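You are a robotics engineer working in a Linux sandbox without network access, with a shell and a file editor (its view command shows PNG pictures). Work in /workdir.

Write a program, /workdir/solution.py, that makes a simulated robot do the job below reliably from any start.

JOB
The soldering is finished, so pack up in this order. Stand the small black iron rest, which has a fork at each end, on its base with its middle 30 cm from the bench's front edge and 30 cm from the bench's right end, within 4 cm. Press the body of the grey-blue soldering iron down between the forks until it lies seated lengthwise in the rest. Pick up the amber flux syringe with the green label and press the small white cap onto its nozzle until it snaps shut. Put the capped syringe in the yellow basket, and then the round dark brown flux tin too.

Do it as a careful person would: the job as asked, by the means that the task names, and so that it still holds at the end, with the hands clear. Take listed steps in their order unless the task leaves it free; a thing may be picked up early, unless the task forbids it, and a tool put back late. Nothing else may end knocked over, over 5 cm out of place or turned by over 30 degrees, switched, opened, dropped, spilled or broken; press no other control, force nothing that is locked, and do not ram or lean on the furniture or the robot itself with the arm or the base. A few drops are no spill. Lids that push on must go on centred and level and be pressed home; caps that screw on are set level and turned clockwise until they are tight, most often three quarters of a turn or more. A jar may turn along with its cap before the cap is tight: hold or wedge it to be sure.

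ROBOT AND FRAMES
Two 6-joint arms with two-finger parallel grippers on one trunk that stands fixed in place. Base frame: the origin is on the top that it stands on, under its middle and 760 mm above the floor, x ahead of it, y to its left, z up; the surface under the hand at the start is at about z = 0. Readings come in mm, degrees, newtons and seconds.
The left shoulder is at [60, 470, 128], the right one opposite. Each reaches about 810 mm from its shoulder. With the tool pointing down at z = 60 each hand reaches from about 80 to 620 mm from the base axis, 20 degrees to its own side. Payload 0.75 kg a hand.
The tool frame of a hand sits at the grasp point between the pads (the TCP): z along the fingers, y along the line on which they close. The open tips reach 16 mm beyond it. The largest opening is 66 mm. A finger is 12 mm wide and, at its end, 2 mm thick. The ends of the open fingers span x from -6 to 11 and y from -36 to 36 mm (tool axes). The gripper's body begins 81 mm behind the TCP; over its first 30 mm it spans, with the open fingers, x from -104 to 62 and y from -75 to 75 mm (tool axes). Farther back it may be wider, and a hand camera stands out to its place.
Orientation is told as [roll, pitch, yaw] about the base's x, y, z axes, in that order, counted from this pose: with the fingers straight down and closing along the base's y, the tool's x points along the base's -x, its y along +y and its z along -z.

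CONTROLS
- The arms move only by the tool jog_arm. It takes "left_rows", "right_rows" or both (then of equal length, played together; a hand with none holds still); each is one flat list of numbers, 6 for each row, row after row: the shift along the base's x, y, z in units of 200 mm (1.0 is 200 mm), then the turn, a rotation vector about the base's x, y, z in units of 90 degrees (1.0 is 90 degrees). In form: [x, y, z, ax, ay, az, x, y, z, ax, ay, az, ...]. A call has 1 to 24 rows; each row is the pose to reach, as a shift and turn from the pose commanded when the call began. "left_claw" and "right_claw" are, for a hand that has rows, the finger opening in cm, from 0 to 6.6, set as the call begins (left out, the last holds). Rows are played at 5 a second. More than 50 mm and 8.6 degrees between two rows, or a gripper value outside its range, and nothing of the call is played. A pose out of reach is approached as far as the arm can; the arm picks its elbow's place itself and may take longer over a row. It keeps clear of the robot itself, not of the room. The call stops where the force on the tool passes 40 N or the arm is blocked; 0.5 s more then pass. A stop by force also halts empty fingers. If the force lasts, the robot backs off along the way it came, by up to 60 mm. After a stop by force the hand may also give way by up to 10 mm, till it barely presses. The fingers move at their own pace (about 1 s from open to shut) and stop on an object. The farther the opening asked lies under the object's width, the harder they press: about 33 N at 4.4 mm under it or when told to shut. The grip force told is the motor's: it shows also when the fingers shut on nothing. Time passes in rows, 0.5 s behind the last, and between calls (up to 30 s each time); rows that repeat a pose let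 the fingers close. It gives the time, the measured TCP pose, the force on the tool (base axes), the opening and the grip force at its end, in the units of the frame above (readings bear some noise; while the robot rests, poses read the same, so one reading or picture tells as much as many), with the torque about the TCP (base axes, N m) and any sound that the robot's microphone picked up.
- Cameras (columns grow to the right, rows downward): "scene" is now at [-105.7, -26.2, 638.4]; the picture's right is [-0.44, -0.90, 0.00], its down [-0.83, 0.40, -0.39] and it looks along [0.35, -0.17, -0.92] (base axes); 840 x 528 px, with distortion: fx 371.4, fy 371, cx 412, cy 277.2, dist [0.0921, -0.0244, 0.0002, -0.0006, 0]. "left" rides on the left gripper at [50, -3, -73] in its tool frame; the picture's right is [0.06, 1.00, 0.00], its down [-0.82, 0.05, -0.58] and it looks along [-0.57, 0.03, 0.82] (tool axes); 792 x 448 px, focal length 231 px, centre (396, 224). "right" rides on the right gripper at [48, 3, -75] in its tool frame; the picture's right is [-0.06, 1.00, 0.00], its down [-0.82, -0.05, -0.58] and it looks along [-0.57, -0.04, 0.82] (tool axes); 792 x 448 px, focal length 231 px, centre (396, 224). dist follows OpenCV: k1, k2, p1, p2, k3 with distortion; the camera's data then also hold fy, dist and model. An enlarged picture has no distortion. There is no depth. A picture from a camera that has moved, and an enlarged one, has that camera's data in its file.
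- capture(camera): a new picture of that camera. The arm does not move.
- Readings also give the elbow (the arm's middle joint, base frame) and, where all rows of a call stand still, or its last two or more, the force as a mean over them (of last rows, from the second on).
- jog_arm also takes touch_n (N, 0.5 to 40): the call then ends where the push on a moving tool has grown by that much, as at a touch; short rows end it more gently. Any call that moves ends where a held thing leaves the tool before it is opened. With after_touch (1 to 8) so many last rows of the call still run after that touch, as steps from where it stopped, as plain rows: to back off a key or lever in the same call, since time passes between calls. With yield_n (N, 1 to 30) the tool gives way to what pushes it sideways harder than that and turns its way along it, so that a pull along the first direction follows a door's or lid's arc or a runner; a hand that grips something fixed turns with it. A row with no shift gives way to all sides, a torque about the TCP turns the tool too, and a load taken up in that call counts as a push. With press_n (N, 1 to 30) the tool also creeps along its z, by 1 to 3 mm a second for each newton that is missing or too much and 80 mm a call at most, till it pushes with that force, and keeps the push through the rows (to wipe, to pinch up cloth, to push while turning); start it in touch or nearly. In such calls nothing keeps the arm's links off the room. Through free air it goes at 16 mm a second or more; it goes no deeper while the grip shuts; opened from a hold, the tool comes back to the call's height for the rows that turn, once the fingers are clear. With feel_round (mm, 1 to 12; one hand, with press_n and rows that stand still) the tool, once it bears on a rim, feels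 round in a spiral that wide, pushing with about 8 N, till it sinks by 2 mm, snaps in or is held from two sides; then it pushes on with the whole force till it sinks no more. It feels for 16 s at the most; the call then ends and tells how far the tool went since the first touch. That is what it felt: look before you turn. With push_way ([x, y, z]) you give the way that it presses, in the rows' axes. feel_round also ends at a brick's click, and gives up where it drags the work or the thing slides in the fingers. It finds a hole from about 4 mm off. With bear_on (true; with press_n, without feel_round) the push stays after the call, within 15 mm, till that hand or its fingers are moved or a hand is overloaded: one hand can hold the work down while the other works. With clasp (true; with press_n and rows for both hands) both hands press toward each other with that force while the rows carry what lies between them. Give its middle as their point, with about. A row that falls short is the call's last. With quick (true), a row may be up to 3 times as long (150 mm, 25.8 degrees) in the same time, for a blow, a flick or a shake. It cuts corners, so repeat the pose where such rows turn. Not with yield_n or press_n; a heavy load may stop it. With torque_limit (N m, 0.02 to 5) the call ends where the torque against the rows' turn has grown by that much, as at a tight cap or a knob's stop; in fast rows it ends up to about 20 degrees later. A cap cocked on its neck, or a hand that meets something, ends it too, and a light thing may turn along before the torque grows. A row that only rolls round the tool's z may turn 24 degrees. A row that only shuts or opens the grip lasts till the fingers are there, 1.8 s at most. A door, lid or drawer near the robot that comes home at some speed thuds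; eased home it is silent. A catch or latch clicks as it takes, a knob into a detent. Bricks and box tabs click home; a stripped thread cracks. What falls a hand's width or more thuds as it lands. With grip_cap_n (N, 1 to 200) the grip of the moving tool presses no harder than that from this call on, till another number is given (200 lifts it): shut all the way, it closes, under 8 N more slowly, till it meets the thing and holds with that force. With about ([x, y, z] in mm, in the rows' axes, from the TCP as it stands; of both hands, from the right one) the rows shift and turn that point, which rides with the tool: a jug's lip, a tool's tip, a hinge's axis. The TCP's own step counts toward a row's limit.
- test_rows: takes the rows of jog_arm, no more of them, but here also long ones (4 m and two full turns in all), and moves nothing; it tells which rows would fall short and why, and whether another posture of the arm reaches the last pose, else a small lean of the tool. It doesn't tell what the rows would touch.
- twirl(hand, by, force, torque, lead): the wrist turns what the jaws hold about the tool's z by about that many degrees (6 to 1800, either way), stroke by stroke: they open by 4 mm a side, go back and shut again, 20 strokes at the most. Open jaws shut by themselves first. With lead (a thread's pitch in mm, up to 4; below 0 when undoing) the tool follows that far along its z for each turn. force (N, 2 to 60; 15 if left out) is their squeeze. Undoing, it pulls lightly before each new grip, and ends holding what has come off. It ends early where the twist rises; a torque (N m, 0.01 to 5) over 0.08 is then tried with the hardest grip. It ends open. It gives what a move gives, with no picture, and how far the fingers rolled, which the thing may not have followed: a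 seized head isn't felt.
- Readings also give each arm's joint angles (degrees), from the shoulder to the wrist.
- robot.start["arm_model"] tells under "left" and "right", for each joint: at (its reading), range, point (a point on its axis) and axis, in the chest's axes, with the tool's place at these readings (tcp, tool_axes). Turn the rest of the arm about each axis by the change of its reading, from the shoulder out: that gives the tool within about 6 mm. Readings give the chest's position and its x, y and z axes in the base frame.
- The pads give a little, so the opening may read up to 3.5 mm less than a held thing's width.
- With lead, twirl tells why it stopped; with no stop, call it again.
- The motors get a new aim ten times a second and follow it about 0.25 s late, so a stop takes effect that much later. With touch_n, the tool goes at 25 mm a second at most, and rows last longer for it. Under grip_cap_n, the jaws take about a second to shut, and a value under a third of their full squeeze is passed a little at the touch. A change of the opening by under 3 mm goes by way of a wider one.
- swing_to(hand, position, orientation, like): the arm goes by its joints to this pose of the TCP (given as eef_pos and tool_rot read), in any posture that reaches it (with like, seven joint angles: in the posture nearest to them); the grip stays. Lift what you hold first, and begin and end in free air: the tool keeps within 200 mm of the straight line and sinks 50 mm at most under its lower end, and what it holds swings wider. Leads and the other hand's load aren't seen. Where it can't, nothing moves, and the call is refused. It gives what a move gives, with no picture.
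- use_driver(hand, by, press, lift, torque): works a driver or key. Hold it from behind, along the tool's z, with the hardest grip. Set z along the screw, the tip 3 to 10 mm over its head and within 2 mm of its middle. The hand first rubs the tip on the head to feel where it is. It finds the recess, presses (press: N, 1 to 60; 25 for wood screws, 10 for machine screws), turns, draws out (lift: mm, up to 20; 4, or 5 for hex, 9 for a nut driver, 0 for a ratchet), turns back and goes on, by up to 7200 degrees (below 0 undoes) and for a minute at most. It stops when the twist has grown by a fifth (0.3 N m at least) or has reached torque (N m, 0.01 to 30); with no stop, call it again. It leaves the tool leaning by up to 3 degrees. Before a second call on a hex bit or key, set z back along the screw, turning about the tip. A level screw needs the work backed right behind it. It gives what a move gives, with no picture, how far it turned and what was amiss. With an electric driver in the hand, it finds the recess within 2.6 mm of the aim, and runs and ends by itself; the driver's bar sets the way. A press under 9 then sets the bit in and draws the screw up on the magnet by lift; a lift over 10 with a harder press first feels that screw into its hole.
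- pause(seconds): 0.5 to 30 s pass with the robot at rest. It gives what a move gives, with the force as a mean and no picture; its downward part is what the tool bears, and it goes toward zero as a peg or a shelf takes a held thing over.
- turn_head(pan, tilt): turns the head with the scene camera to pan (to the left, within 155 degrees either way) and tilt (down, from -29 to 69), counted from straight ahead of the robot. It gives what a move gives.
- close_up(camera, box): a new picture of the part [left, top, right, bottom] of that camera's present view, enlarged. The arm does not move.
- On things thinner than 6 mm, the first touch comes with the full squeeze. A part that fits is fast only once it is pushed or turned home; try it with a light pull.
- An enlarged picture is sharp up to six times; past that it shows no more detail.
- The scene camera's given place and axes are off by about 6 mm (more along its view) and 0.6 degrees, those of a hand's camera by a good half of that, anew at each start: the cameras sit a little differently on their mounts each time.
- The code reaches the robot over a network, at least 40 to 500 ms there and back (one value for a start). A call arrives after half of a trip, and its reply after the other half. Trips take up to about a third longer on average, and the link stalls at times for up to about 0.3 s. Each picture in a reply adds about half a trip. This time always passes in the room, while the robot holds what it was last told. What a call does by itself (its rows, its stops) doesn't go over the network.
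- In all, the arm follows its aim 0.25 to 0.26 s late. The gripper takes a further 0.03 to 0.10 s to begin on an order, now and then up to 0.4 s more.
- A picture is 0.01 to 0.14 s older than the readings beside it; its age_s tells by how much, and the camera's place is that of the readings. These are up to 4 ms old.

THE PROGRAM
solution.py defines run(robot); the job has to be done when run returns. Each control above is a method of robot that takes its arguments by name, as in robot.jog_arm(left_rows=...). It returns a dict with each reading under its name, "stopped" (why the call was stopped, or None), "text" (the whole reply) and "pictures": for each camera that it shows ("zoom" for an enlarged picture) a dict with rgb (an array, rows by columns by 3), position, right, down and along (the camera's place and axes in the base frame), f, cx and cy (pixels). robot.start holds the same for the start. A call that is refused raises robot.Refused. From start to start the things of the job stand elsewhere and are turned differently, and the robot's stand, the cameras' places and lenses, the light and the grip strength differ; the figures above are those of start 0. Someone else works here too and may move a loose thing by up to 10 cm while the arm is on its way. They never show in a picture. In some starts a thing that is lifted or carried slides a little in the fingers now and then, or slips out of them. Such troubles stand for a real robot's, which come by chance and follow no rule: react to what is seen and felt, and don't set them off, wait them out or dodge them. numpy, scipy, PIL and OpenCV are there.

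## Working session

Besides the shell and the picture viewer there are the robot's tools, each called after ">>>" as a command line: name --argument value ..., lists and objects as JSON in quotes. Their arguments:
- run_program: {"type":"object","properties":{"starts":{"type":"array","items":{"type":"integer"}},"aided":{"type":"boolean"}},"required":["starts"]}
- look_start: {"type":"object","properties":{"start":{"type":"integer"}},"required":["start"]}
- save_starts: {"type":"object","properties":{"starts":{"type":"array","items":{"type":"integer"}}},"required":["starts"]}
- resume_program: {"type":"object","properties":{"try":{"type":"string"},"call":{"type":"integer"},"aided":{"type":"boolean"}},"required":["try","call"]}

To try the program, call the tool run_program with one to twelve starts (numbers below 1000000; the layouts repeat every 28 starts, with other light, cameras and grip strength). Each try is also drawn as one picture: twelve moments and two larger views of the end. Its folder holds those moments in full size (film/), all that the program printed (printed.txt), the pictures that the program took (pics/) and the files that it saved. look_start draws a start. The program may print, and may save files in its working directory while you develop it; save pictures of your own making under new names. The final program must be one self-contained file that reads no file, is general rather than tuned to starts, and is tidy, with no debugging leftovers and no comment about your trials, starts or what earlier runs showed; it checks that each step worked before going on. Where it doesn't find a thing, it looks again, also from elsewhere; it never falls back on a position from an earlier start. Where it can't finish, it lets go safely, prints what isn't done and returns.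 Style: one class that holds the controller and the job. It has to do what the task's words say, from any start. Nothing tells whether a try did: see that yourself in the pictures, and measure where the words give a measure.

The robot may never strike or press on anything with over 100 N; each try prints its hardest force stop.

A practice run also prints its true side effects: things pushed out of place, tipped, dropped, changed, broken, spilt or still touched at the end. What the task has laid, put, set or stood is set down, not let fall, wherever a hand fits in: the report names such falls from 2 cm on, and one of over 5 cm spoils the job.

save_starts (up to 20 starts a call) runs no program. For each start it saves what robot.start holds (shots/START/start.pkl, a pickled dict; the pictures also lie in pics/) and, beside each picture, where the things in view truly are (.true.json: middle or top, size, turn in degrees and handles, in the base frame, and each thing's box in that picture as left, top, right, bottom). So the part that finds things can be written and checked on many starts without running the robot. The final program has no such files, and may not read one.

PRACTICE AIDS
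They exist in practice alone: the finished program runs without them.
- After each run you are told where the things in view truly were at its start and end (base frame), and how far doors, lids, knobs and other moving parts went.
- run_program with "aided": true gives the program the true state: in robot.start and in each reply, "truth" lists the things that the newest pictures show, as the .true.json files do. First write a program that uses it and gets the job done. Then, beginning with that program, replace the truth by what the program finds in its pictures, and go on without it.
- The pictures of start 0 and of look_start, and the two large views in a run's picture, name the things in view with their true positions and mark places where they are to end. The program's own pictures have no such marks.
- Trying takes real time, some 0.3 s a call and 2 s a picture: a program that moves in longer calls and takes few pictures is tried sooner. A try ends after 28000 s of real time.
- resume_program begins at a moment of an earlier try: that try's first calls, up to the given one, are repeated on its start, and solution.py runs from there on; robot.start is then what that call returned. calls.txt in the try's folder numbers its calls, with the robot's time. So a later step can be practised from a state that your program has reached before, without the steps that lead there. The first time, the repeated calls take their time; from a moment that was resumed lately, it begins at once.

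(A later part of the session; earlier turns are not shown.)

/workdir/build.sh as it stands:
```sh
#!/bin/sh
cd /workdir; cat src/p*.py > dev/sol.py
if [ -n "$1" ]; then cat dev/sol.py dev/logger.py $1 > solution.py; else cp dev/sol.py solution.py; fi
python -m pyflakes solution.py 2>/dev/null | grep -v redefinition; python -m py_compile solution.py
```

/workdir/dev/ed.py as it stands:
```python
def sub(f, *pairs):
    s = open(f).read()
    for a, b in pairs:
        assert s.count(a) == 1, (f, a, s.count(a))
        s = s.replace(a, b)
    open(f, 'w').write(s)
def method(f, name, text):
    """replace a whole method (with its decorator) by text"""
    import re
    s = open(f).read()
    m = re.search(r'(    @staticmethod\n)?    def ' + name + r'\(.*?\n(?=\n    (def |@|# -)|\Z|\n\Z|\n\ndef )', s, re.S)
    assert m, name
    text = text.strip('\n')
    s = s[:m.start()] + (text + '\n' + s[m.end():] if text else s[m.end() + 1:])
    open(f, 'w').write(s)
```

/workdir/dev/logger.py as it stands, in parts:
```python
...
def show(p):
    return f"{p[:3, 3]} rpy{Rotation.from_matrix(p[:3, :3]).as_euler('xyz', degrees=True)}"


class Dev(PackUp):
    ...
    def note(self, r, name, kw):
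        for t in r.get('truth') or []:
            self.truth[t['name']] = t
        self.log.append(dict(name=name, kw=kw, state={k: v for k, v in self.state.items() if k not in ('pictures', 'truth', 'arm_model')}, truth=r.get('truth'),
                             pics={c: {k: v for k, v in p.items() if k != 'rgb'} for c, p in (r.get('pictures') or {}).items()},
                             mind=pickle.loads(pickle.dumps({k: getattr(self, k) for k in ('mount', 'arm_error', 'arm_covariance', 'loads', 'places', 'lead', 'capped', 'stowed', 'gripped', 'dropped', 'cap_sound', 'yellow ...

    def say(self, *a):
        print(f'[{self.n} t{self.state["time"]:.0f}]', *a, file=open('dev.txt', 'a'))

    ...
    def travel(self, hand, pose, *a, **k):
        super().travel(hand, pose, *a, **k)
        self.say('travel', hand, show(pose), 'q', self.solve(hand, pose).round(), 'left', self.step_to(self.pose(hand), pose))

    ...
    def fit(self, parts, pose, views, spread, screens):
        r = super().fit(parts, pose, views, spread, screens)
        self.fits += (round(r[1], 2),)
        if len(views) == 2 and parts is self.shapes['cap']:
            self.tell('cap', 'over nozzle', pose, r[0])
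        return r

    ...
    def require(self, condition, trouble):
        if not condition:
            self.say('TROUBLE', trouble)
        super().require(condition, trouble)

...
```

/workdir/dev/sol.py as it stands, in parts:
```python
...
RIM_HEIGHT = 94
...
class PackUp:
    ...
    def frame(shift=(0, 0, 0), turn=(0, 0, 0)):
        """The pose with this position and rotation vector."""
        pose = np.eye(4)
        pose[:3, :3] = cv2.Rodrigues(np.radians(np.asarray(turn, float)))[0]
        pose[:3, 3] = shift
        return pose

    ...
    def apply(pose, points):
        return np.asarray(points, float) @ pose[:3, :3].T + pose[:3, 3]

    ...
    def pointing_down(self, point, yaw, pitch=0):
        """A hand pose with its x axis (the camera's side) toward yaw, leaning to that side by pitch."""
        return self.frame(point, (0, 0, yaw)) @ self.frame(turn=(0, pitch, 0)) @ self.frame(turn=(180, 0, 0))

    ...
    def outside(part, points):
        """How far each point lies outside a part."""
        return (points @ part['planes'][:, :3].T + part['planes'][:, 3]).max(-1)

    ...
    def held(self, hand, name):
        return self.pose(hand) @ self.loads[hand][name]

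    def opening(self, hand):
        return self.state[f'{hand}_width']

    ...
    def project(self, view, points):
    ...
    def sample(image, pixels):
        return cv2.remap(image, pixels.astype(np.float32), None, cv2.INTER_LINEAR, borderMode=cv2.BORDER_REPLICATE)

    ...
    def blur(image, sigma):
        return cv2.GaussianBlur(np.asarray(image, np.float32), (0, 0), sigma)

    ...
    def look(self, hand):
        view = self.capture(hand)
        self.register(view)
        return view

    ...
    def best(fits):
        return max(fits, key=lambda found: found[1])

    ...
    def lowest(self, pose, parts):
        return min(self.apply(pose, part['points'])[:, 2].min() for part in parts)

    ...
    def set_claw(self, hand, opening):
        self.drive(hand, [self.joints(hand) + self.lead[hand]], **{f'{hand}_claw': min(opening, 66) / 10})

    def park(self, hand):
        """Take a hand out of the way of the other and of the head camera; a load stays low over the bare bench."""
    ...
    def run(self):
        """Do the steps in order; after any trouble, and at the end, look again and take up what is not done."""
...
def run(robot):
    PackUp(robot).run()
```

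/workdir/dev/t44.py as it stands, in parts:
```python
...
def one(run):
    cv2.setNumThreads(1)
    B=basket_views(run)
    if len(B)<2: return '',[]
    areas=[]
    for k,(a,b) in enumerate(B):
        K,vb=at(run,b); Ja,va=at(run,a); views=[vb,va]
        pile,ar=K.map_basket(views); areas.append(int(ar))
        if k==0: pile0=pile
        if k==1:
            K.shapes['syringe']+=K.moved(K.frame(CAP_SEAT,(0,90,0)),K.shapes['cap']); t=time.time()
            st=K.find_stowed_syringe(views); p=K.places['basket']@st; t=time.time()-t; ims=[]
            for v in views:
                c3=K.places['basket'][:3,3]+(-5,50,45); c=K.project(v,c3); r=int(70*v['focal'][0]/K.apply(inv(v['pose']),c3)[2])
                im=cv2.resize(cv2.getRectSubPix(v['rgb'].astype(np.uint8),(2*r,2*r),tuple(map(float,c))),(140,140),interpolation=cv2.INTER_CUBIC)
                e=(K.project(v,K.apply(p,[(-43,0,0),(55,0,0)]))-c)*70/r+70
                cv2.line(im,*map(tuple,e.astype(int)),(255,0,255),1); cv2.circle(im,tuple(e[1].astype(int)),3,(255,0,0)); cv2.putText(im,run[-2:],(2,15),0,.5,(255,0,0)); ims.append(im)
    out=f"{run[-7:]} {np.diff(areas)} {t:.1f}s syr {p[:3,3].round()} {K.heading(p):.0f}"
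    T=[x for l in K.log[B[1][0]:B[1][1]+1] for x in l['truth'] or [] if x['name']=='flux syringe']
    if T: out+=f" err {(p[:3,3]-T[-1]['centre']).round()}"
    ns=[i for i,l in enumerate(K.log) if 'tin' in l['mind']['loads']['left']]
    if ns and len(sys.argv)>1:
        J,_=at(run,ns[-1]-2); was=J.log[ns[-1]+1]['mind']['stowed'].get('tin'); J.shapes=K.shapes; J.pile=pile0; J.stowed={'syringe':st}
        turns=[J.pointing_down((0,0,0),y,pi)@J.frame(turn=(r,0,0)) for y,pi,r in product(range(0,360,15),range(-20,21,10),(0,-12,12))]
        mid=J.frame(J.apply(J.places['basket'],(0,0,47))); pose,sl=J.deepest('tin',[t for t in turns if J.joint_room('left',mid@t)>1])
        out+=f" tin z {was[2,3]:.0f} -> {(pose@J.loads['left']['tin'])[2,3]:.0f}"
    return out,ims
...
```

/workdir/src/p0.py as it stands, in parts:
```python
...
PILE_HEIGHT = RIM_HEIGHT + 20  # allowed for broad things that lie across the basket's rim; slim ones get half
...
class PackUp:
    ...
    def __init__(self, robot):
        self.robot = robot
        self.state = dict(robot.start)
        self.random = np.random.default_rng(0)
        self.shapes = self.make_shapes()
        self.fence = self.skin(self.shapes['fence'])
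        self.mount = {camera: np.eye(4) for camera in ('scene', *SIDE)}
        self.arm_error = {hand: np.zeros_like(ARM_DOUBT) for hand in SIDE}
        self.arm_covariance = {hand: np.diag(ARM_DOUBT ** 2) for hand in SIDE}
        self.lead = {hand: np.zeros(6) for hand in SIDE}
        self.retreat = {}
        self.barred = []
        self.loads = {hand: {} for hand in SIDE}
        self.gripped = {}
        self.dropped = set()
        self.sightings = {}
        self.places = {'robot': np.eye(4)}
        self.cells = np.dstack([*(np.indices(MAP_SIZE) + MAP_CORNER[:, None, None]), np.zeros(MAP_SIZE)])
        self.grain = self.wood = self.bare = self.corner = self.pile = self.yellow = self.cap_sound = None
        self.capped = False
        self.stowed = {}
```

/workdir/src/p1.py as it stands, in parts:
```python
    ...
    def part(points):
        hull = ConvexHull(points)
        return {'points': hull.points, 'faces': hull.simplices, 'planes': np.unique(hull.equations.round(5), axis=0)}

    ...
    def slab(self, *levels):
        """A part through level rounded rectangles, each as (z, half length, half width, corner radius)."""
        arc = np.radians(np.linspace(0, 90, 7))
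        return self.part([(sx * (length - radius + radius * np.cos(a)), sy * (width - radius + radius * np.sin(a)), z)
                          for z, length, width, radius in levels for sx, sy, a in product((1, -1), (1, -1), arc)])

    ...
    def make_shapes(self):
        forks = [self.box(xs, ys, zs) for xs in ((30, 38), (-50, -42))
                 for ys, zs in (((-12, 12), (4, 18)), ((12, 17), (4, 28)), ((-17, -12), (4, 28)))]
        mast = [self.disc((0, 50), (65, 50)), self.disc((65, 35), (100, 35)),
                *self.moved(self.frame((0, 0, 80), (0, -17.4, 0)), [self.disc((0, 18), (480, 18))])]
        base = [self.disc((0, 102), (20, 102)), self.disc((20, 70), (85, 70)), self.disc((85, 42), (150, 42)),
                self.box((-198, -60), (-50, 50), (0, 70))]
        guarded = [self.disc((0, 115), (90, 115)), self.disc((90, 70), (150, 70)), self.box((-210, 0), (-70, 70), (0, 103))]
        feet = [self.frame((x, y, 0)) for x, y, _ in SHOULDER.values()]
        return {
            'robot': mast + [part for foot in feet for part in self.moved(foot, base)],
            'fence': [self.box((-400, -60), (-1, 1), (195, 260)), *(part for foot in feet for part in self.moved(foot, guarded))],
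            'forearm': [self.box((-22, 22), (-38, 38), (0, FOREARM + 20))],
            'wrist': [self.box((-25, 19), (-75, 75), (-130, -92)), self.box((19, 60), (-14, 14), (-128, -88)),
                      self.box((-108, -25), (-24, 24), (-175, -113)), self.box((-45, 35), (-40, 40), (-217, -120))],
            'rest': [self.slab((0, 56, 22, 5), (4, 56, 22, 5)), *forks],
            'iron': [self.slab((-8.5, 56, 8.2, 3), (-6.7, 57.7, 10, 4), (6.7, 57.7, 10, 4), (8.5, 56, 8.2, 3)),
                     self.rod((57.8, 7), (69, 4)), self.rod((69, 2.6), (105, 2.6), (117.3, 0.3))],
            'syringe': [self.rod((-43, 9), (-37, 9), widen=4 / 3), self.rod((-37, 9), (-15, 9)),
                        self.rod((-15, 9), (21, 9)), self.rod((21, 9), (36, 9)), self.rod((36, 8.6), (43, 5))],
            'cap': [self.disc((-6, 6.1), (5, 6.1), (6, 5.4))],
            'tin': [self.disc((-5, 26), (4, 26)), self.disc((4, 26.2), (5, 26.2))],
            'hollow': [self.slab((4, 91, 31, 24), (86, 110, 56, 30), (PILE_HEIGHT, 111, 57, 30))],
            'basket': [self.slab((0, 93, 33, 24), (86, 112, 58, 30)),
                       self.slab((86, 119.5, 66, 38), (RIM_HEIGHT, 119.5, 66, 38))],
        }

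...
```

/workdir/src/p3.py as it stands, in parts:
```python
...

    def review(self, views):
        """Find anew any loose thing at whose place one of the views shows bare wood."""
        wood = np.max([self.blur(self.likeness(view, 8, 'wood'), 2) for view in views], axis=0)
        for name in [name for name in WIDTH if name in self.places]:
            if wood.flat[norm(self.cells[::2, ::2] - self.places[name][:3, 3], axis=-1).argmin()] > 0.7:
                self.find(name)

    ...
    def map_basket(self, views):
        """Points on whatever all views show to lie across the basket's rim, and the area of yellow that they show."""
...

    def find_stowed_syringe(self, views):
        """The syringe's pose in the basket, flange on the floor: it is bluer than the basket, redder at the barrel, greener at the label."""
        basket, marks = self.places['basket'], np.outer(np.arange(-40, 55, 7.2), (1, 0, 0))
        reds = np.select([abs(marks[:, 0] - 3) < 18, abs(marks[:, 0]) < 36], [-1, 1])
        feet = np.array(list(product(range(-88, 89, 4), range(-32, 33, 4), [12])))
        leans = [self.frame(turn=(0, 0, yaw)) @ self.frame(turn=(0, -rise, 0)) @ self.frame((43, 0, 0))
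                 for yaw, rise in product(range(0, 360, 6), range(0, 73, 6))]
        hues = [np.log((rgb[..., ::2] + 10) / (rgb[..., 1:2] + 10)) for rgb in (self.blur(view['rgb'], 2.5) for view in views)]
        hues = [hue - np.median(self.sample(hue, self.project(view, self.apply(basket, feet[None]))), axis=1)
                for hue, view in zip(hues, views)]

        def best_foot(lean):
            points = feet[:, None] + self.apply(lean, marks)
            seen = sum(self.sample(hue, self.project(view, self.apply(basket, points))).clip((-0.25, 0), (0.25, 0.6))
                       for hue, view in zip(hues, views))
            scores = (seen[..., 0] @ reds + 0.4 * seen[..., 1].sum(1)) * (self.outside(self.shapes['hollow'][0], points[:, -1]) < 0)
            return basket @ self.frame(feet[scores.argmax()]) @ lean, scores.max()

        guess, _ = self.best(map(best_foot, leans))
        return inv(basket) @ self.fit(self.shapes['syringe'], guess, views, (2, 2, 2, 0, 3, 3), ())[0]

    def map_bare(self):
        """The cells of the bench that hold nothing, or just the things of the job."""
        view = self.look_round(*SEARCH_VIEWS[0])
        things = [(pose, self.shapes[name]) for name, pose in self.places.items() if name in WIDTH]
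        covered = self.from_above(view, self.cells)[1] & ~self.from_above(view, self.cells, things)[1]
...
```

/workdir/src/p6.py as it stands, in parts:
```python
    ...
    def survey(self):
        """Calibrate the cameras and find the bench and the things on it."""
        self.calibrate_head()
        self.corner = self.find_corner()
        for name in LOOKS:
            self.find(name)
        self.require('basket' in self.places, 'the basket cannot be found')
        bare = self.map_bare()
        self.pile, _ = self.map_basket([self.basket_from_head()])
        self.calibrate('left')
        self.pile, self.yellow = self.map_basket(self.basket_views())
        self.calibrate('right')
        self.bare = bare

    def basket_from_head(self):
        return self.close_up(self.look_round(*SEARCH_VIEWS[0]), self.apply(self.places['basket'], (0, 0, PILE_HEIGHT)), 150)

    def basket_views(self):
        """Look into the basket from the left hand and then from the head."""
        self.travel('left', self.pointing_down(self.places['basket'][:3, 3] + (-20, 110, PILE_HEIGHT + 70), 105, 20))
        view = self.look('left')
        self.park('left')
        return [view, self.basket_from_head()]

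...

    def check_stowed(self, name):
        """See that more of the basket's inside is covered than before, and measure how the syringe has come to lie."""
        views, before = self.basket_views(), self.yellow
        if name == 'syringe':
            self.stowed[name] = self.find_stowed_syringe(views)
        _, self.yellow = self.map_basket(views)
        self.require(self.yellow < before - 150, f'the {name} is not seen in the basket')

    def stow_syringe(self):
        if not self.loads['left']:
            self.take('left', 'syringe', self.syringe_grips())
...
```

View /workdir/pics/a.jpg

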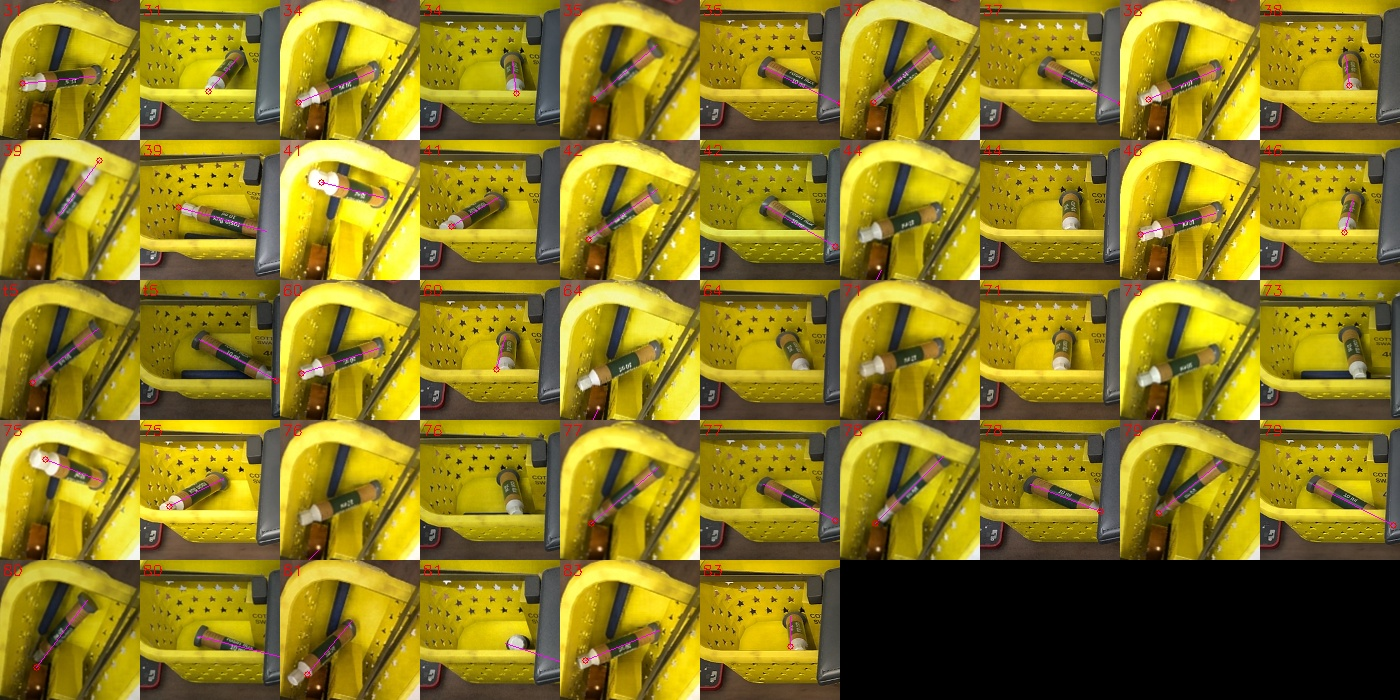

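```bash
cd /workdir && cat > dev/x.py <<'E'
from ed import *
method('src/p3.py', 'find_stowed_syringe', '''
    def find_stowed_syringe(self, before, after):
        """The syringe's pose in the basket: where the views have turned bluer, at its barrel redder and at its label greener."""
        basket, marks = self.places['basket'], np.outer(np.arange(-40, 55, 7.2), (1, 0, 0))
        reds = np.select([abs(marks[:, 0] - 3) < 18, abs(marks[:, 0]) < 36], [-1, 1])
        feet = np.array(list(product(range(-88, 89, 4), range(-32, 33, 4), [12])))
        leans = [self.frame(turn=(0, 0, yaw)) @ self.frame(turn=(0, -rise, 0)) @ self.frame((43, 0, 0))
                 for yaw, rise in product(range(0, 360, 6), range(0, 73, 6))]
        hues = [(view, sign * np.log((rgb[..., ::2] + 10) / (rgb[..., 1:2] + 10)))
                for sign, views in ((-1, before), (1, after)) for view in views for rgb in [self.blur(view['rgb'], 3)]]

        def best_foot(lean):
            points = feet[:, None] + self.apply(lean, marks)
            change = sum(self.sample(hue, self.project(view, self.apply(basket, points))) for view, hue in hues)
            scores = change[..., 0].clip(-0.6, 0.6) @ reds + 0.4 * change[..., 1].clip(0, 2).sum(1)
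            scores *= self.outside(self.shapes['hollow'][0], points[:, -1]) < 0
            return basket @ self.frame(feet[scores.argmax()]) @ lean, scores.max()

        guess, _ = self.best(map(best_foot, leans))
        return inv(basket) @ self.fit(self.shapes['syringe'], guess, after, (2, 2, 2, 0, 3, 3), ())[0]
''')
sub('src/p0.py', ("self.yellow =", "self.basket_views ="))
method('src/p6.py', 'basket_views', '''
    def look_into_basket(self):
        """Views of the basket from the head and from the left hand."""
        self.park('left')
        view = self.basket_from_head()
        self.travel('left', self.pointing_down(self.places['basket'][:3, 3] + (-20, 110, PILE_HEIGHT + 70), 105, 20))
        return [view, self.look('left')]
''')
sub('src/p6.py', ('''        self.pile, self.yellow = self.map_basket(self.basket_views())
''', '''        self.basket_views = self.look_into_basket()
        self.pile, _ = self.map_basket(self.basket_views)
        self.park('left')
'''))
method('src/p6.py', 'check_stowed', '''
    def check_stowed(self, name):
        """See that more of the basket's inside is covered than before, and measure how the syringe has come to lie."""
        before, self.basket_views = self.basket_views, self.look_into_basket()
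        if name == 'syringe':
            self.stowed[name] = self.find_stowed_syringe(before, self.basket_views)
        covered = self.map_basket(before)[1] - self.map_basket(self.basket_views)[1]
        self.require(covered > 150, f'the {name} is not seen in the basket')
        self.park('left')
''')
sub('dev/t44.py', ("if k==0: pile0=pile", "if k==0: pile0=pile; v0=views"), ("K.find_stowed_syringe(views)", "K.find_stowed_syringe(v0,views)"))
sub('dev/logger.py', (", 'yellow')", ")"), ('''(self, views):
        r = super().find_stowed_syringe(views)''', '''(self, *views):
        r = super().find_stowed_syringe(*views)'''))
E
python dev/x.py && ./build.sh && OMP_NUM_THREADS=1 python dev/t44.py 1 | cut -d']' -f2-
```

```text
 1.8s syr [269. 155.  39.] 172 err [-1.  1.  2.] tin z 61 -> 49
 1.8s syr [278. 148.  35.] -166 err [ 8.  1. -1.] tin z 50 -> 34
 1.9s syr [264. 155.  39.] -134 err [-7.  7. 26.] tin z 42 -> 34
 1.8s syr [267. 159.  38.] -139 err [-4. 12. 22.] tin z 54 -> 40
 1.8s syr [273. 154.  39.] -173 err [3. 4. 3.] tin z 49 -> 41
 1.8s syr [167. 151.  17.] 77 err [-3. -3.  5.] tin z 72 -> 54
 1.8s syr [278. 183.  32.] 160 err [ 8. -3. -5.] tin z 82 -> 44
 2.1s syr [268.  97.  25.] -131 err [-2.  2.  9.] tin z 63 -> 46
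 1.8s syr [271.  99.  38.] -171 err [ 1. -1.  1.] tin z 58 -> 35
 1.8s syr [273. 159.  45.] 175 err [3. 7. 8.] tin z 41 -> 46
 1.9s syr [170.  52.  26.] -124 err [-1.  2.  6.] tin z 69 -> 44
 2.3s syr [268. 160.  43.] -171 tin z 43 -> 42
 2.2s syr [275. 100.  39.] -168 tin z 56 -> 45
 2.2s syr [271. 106.  40.] -175 tin z 68 -> 33
 2.1s syr [170.  48.  39.] -168 tin z 69 -> 38
 2.0s syr [238. 196.  49.] 100
 2.1s syr [219. 101.  39.] -165 tin z 56 -> 39
 2.3s syr [268. 155.  31.] -128 tin z 64 -> 48
 2.2s syr [274. 167.  29.] -124 tin z 70 -> 47
 2.3s syr [269. 110.  25.] -126 tin z 74 -> 49
 2.1s syr [262. 121.  50.] -160 tin z 84 -> 47
 2.1s syr [251. 145.  52.] -165 tin z 72 -> 34
 2.1s syr [276. 151.  38.] -167 tin z 51 -> 40
```

View /workdir/pics/a.jpg

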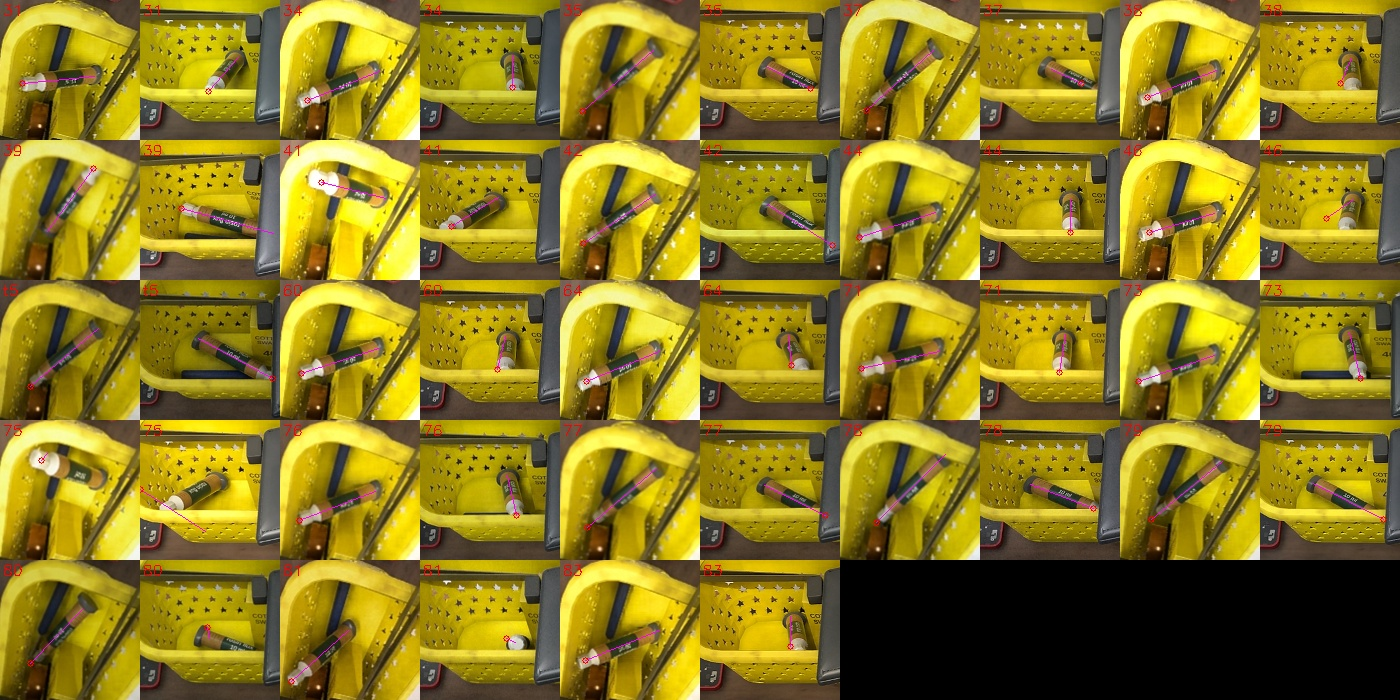

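```bash
cd /workdir && cat > dev/x.py <<'E'
from ed import *
method('src/p3.py', 'find_stowed_syringe', '''
    def find_stowed_syringe(self, views):
        """The syringe's pose in the basket, near where it was left: it is bluer than the basket, and redder but for its label."""
        basket, marks = self.places['basket'], np.outer(np.arange(-40, 55, 7.2), (1, 0, 0))
        reds = np.select([abs(marks[:, 0] - 3) < 18, abs(marks[:, 0]) < 36], [-1, 1])
        feet = np.array(list(product(range(-88, 89, 4), range(-32, 33, 4), [12])))
        leans = [self.frame(turn=(0, 0, yaw)) @ self.frame(turn=(0, -rise, 0)) @ self.frame((43, 0, 0))
                 for yaw, rise in product(range(0, 360, 6), range(0, 73, 6))]
        hues = [np.log((rgb[..., ::2] + 10) / (rgb[..., 1:2] + 10)) for rgb in (self.blur(view['rgb'], 2.5) for view in views)]

        def hues_at(points):
            return np.array([self.sample(hue, self.project(view, self.apply(basket, points))) for hue, view in zip(hues, views)])

        def best_foot(lean):
            points = feet[:, None] + self.apply(lean, marks)
            seen = (hues_at(points) - yellow).clip((-0.25, 0), (0.25, 0.6)).sum(0)
            possible = (self.outside(self.shapes['hollow'][0], points[:, -1]) < 0) & (abs(feet[:, 0] + lean[0, 3] - left_at) < 50)
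            scores = possible * (seen[..., 0] @ reds + 0.4 * seen[..., 1].sum(1))
            return basket @ self.frame(feet[scores.argmax()]) @ lean, scores.max()

        left_at = self.stowed['syringe'][0, 3]
        yellow = np.median(hues_at(feet[None, abs(feet[:, 0] - left_at) < 50]), axis=2, keepdims=True)
        guesses = sorted(map(best_foot, leans), key=lambda found: -found[1])[:40]
        return inv(basket) @ self.best(self.fit(self.shapes['syringe'], guess, views, (2, 2, 2, 0, 3, 3), ()) for guess, _ in guesses)[0]
''')
sub('src/p0.py', ("self.basket_views =", "self.yellow ="))
sub('src/p6.py', ('''        self.basket_views = self.look_into_basket()
        self.pile, _ = self.map_basket(self.basket_views)
''', '''        self.pile, self.yellow = self.map_basket(self.look_into_basket())
'''))
method('src/p6.py', 'check_stowed', '''
    def check_stowed(self, name):
        """See that more of the basket's inside is covered than before, and measure how the syringe has come to lie."""
        views, before = self.look_into_basket(), self.yellow
        if name == 'syringe':
            self.stowed[name] = self.find_stowed_syringe(views)
        _, self.yellow = self.map_basket(views)
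        self.require(self.yellow < before - 150, f'the {name} is not seen in the basket')
        self.park('left')
''')
sub('dev/t44.py', ("K.find_stowed_syringe(v0,views)", "K.find_stowed_syringe(views)"), ("t=time.time()\n", "t=time.time(); K.stowed=dict(Ja.before['stowed'])\n"))
sub('dev/logger.py', ("'cap_sound')", "'cap_sound', 'yellow')"))
E
python dev/x.py && ./build.sh && OMP_NUM_THREADS=1 python dev/t44.py | cut -d']' -f2- | head -11
```

```text
 5.8s syr [269. 155.  38.] 174 err [-1.  1.  1.]
 5.7s syr [270. 146.  37.] -163 err [ 0. -1.  1.]
 6.0s syr [261. 163.  49.] -172 err [-10.  15.  36.]
 6.0s syr [266. 159.  38.] -139 err [-5. 12. 22.]
 6.0s syr [268. 150.  38.] -165 err [-2. -0.  2.]
 5.7s syr [169. 154.  13.] 73 err [-1. -0.  1.]
 5.6s syr [270. 185.  38.] 158 err [-0. -1.  1.]
 5.5s syr [269. 112.  45.] -165 err [-1. 17. 29.]
 5.9s syr [271.  99.  38.] -171 err [ 1. -1.  1.]
 6.0s syr [271. 152.  38.] -173 err [1. 0. 1.]
```

View /workdir/pics/a.jpg

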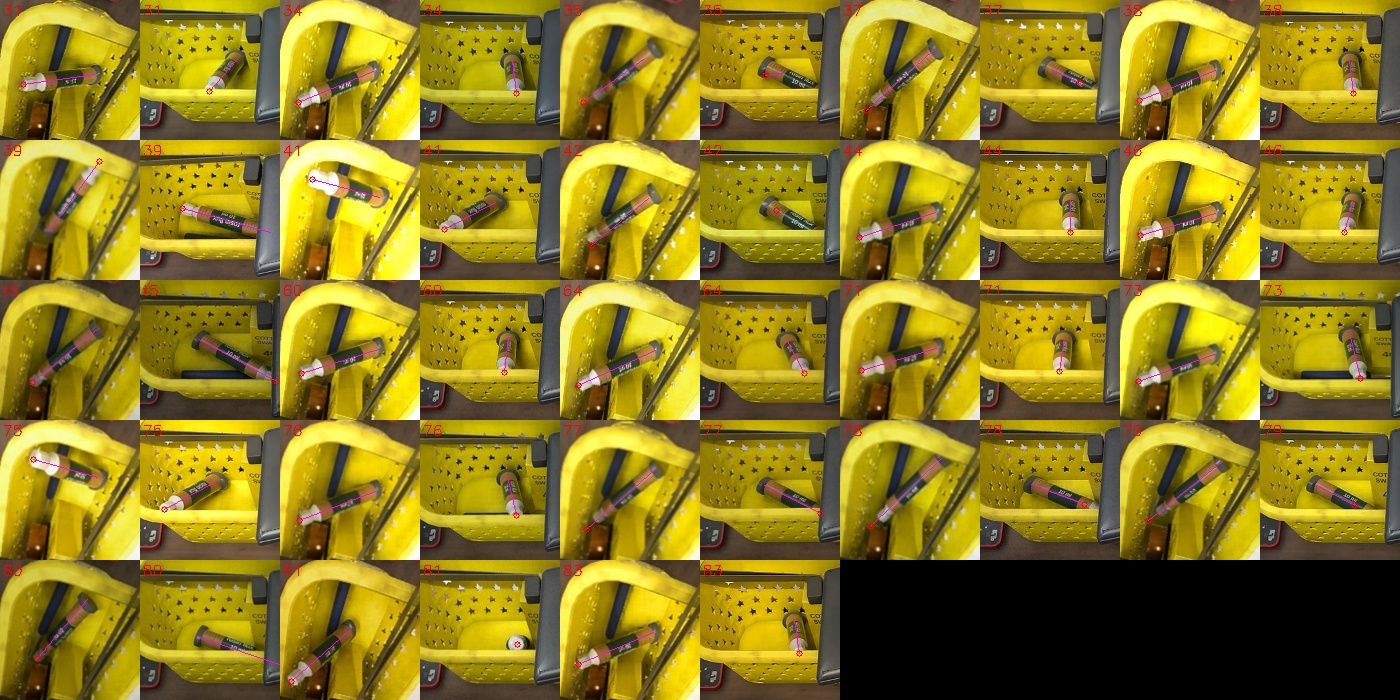

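```bash
cd /workdir && cat > dev/x.py <<'E'
from ed import *
sub('src/p3.py', ('''        return inv(basket) @ self.best(self.fit(self.shapes['syringe'], guess, views, (2, 2, 2, 0, 3, 3), ()) for guess, _ in guesses)[0]
''', '''        screens = [(basket, self.shapes['long walls'])]
        pose, _ = self.best(self.fit(self.shapes['syringe'], guess, views, (2, 2, 2, 0, 3, 3), screens) for guess, _ in guesses)
        return inv(basket) @ pose
'''))
sub('src/p1.py', ("""            'basket': [self.slab(""", """            'long walls': [self.part([(x, side * y, z) for x in (-100, 100) for y, z in ((33, 0), (57, RIM_HEIGHT), (66, RIM_HEIGHT))])
                           for side in (1, -1)],
            'basket': [self.slab("""))
E
python dev/x.py && ./build.sh && OMP_NUM_THREADS=1 python dev/t44.py 1 | cut -d']' -f2-
```

```text
 5.5s syr [269. 155.  38.] 174 err [-1.  1.  1.] tin z 61 -> 49
 5.4s syr [270. 146.  38.] -164 err [ 0. -1.  2.] tin z 50 -> 34
 5.4s syr [266. 151.  25.] -125 err [-5.  3. 12.] tin z 42 -> 35
 5.6s syr [271. 146.  11.] -120 err [-0. -1. -5.] tin z 54 -> 36
 5.1s syr [268. 150.  38.] -165 err [-2. -0.  2.] tin z 49 -> 36
 5.8s syr [165. 150.  20.] 75 err [-5. -4.  8.] tin z 72 -> 59
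 5.7s syr [270. 185.  38.] 158 err [-0. -1.  1.] tin z 82 -> 44
 5.2s syr [270.  96.  18.] -126 err [0. 1. 2.] tin z 63 -> 46
 5.3s syr [272.  99.  39.] -171 err [ 2. -1.  2.] tin z 58 -> 35
 5.6s syr [271. 152.  38.] -173 err [1. 0. 1.] tin z 41 -> 44
 6.3s syr [172.  49.  19.] -123 err [ 1. -1. -1.] tin z 69 -> 42
 5.9s syr [269. 156.  39.] -170 tin z 43 -> 40
 5.9s syr [269.  95.  38.] -159 tin z 56 -> 45
 5.3s syr [271. 106.  40.] -174 tin z 68 -> 33
 5.5s syr [170.  48.  39.] -168 tin z 69 -> 38
 5.4s syr [269. 185.  38.] 157
 5.4s syr [219. 101.  39.] -165 tin z 56 -> 39
 4.9s syr [268. 155.  31.] -128 tin z 64 -> 48
 5.5s syr [276. 160.  19.] -120 tin z 70 -> 44
 5.1s syr [265. 105.  29.] 75 tin z 74 -> 61
 5.2s syr [267.  98.  11.] -110 tin z 84 -> 40
 4.9s syr [251. 140.  46.] -159 tin z 72 -> 34
 5.2s syr [271. 145.  37.] -164 tin z 51 -> 38
```

```bash
cd /workdir && cat > dev/drop2.py <<'E'


def main(J):
    seed = int(abs(sum(J.state['right_eef_pos'])) * 10)
    rng = np.random.default_rng(seed)
    follow, left = J.follow, {'cap': 2, 'syringe': 1, 'capped': 1, 'tin': 2}

    def dropping(hand, poses):
        for name in J.loads[hand]:
            key = 'capped' if name == 'syringe' and J.capped else name
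            k = rng.integers(1, len(poses) + 1)
            low = J.lowest(poses[k - 1] @ J.loads[hand][name], J.shapes[name])
            if left.get(key) and low > 15 and rng.random() < {'cap': 0.5, 'capped': 0.4}.get(key, 0.3):
                left[key] -= 1
                follow(hand, poses[:k])
                J.say('DROP', key, round(low), show(J.held(hand, name)))
                J.set_claw(hand, J.opening(hand) + 6)
                J.set_claw(hand, 0)
        follow(hand, poses)

    J.follow = dropping
    J.run()
E
./build.sh dev/drop2.py
```

```text
(no output)
```

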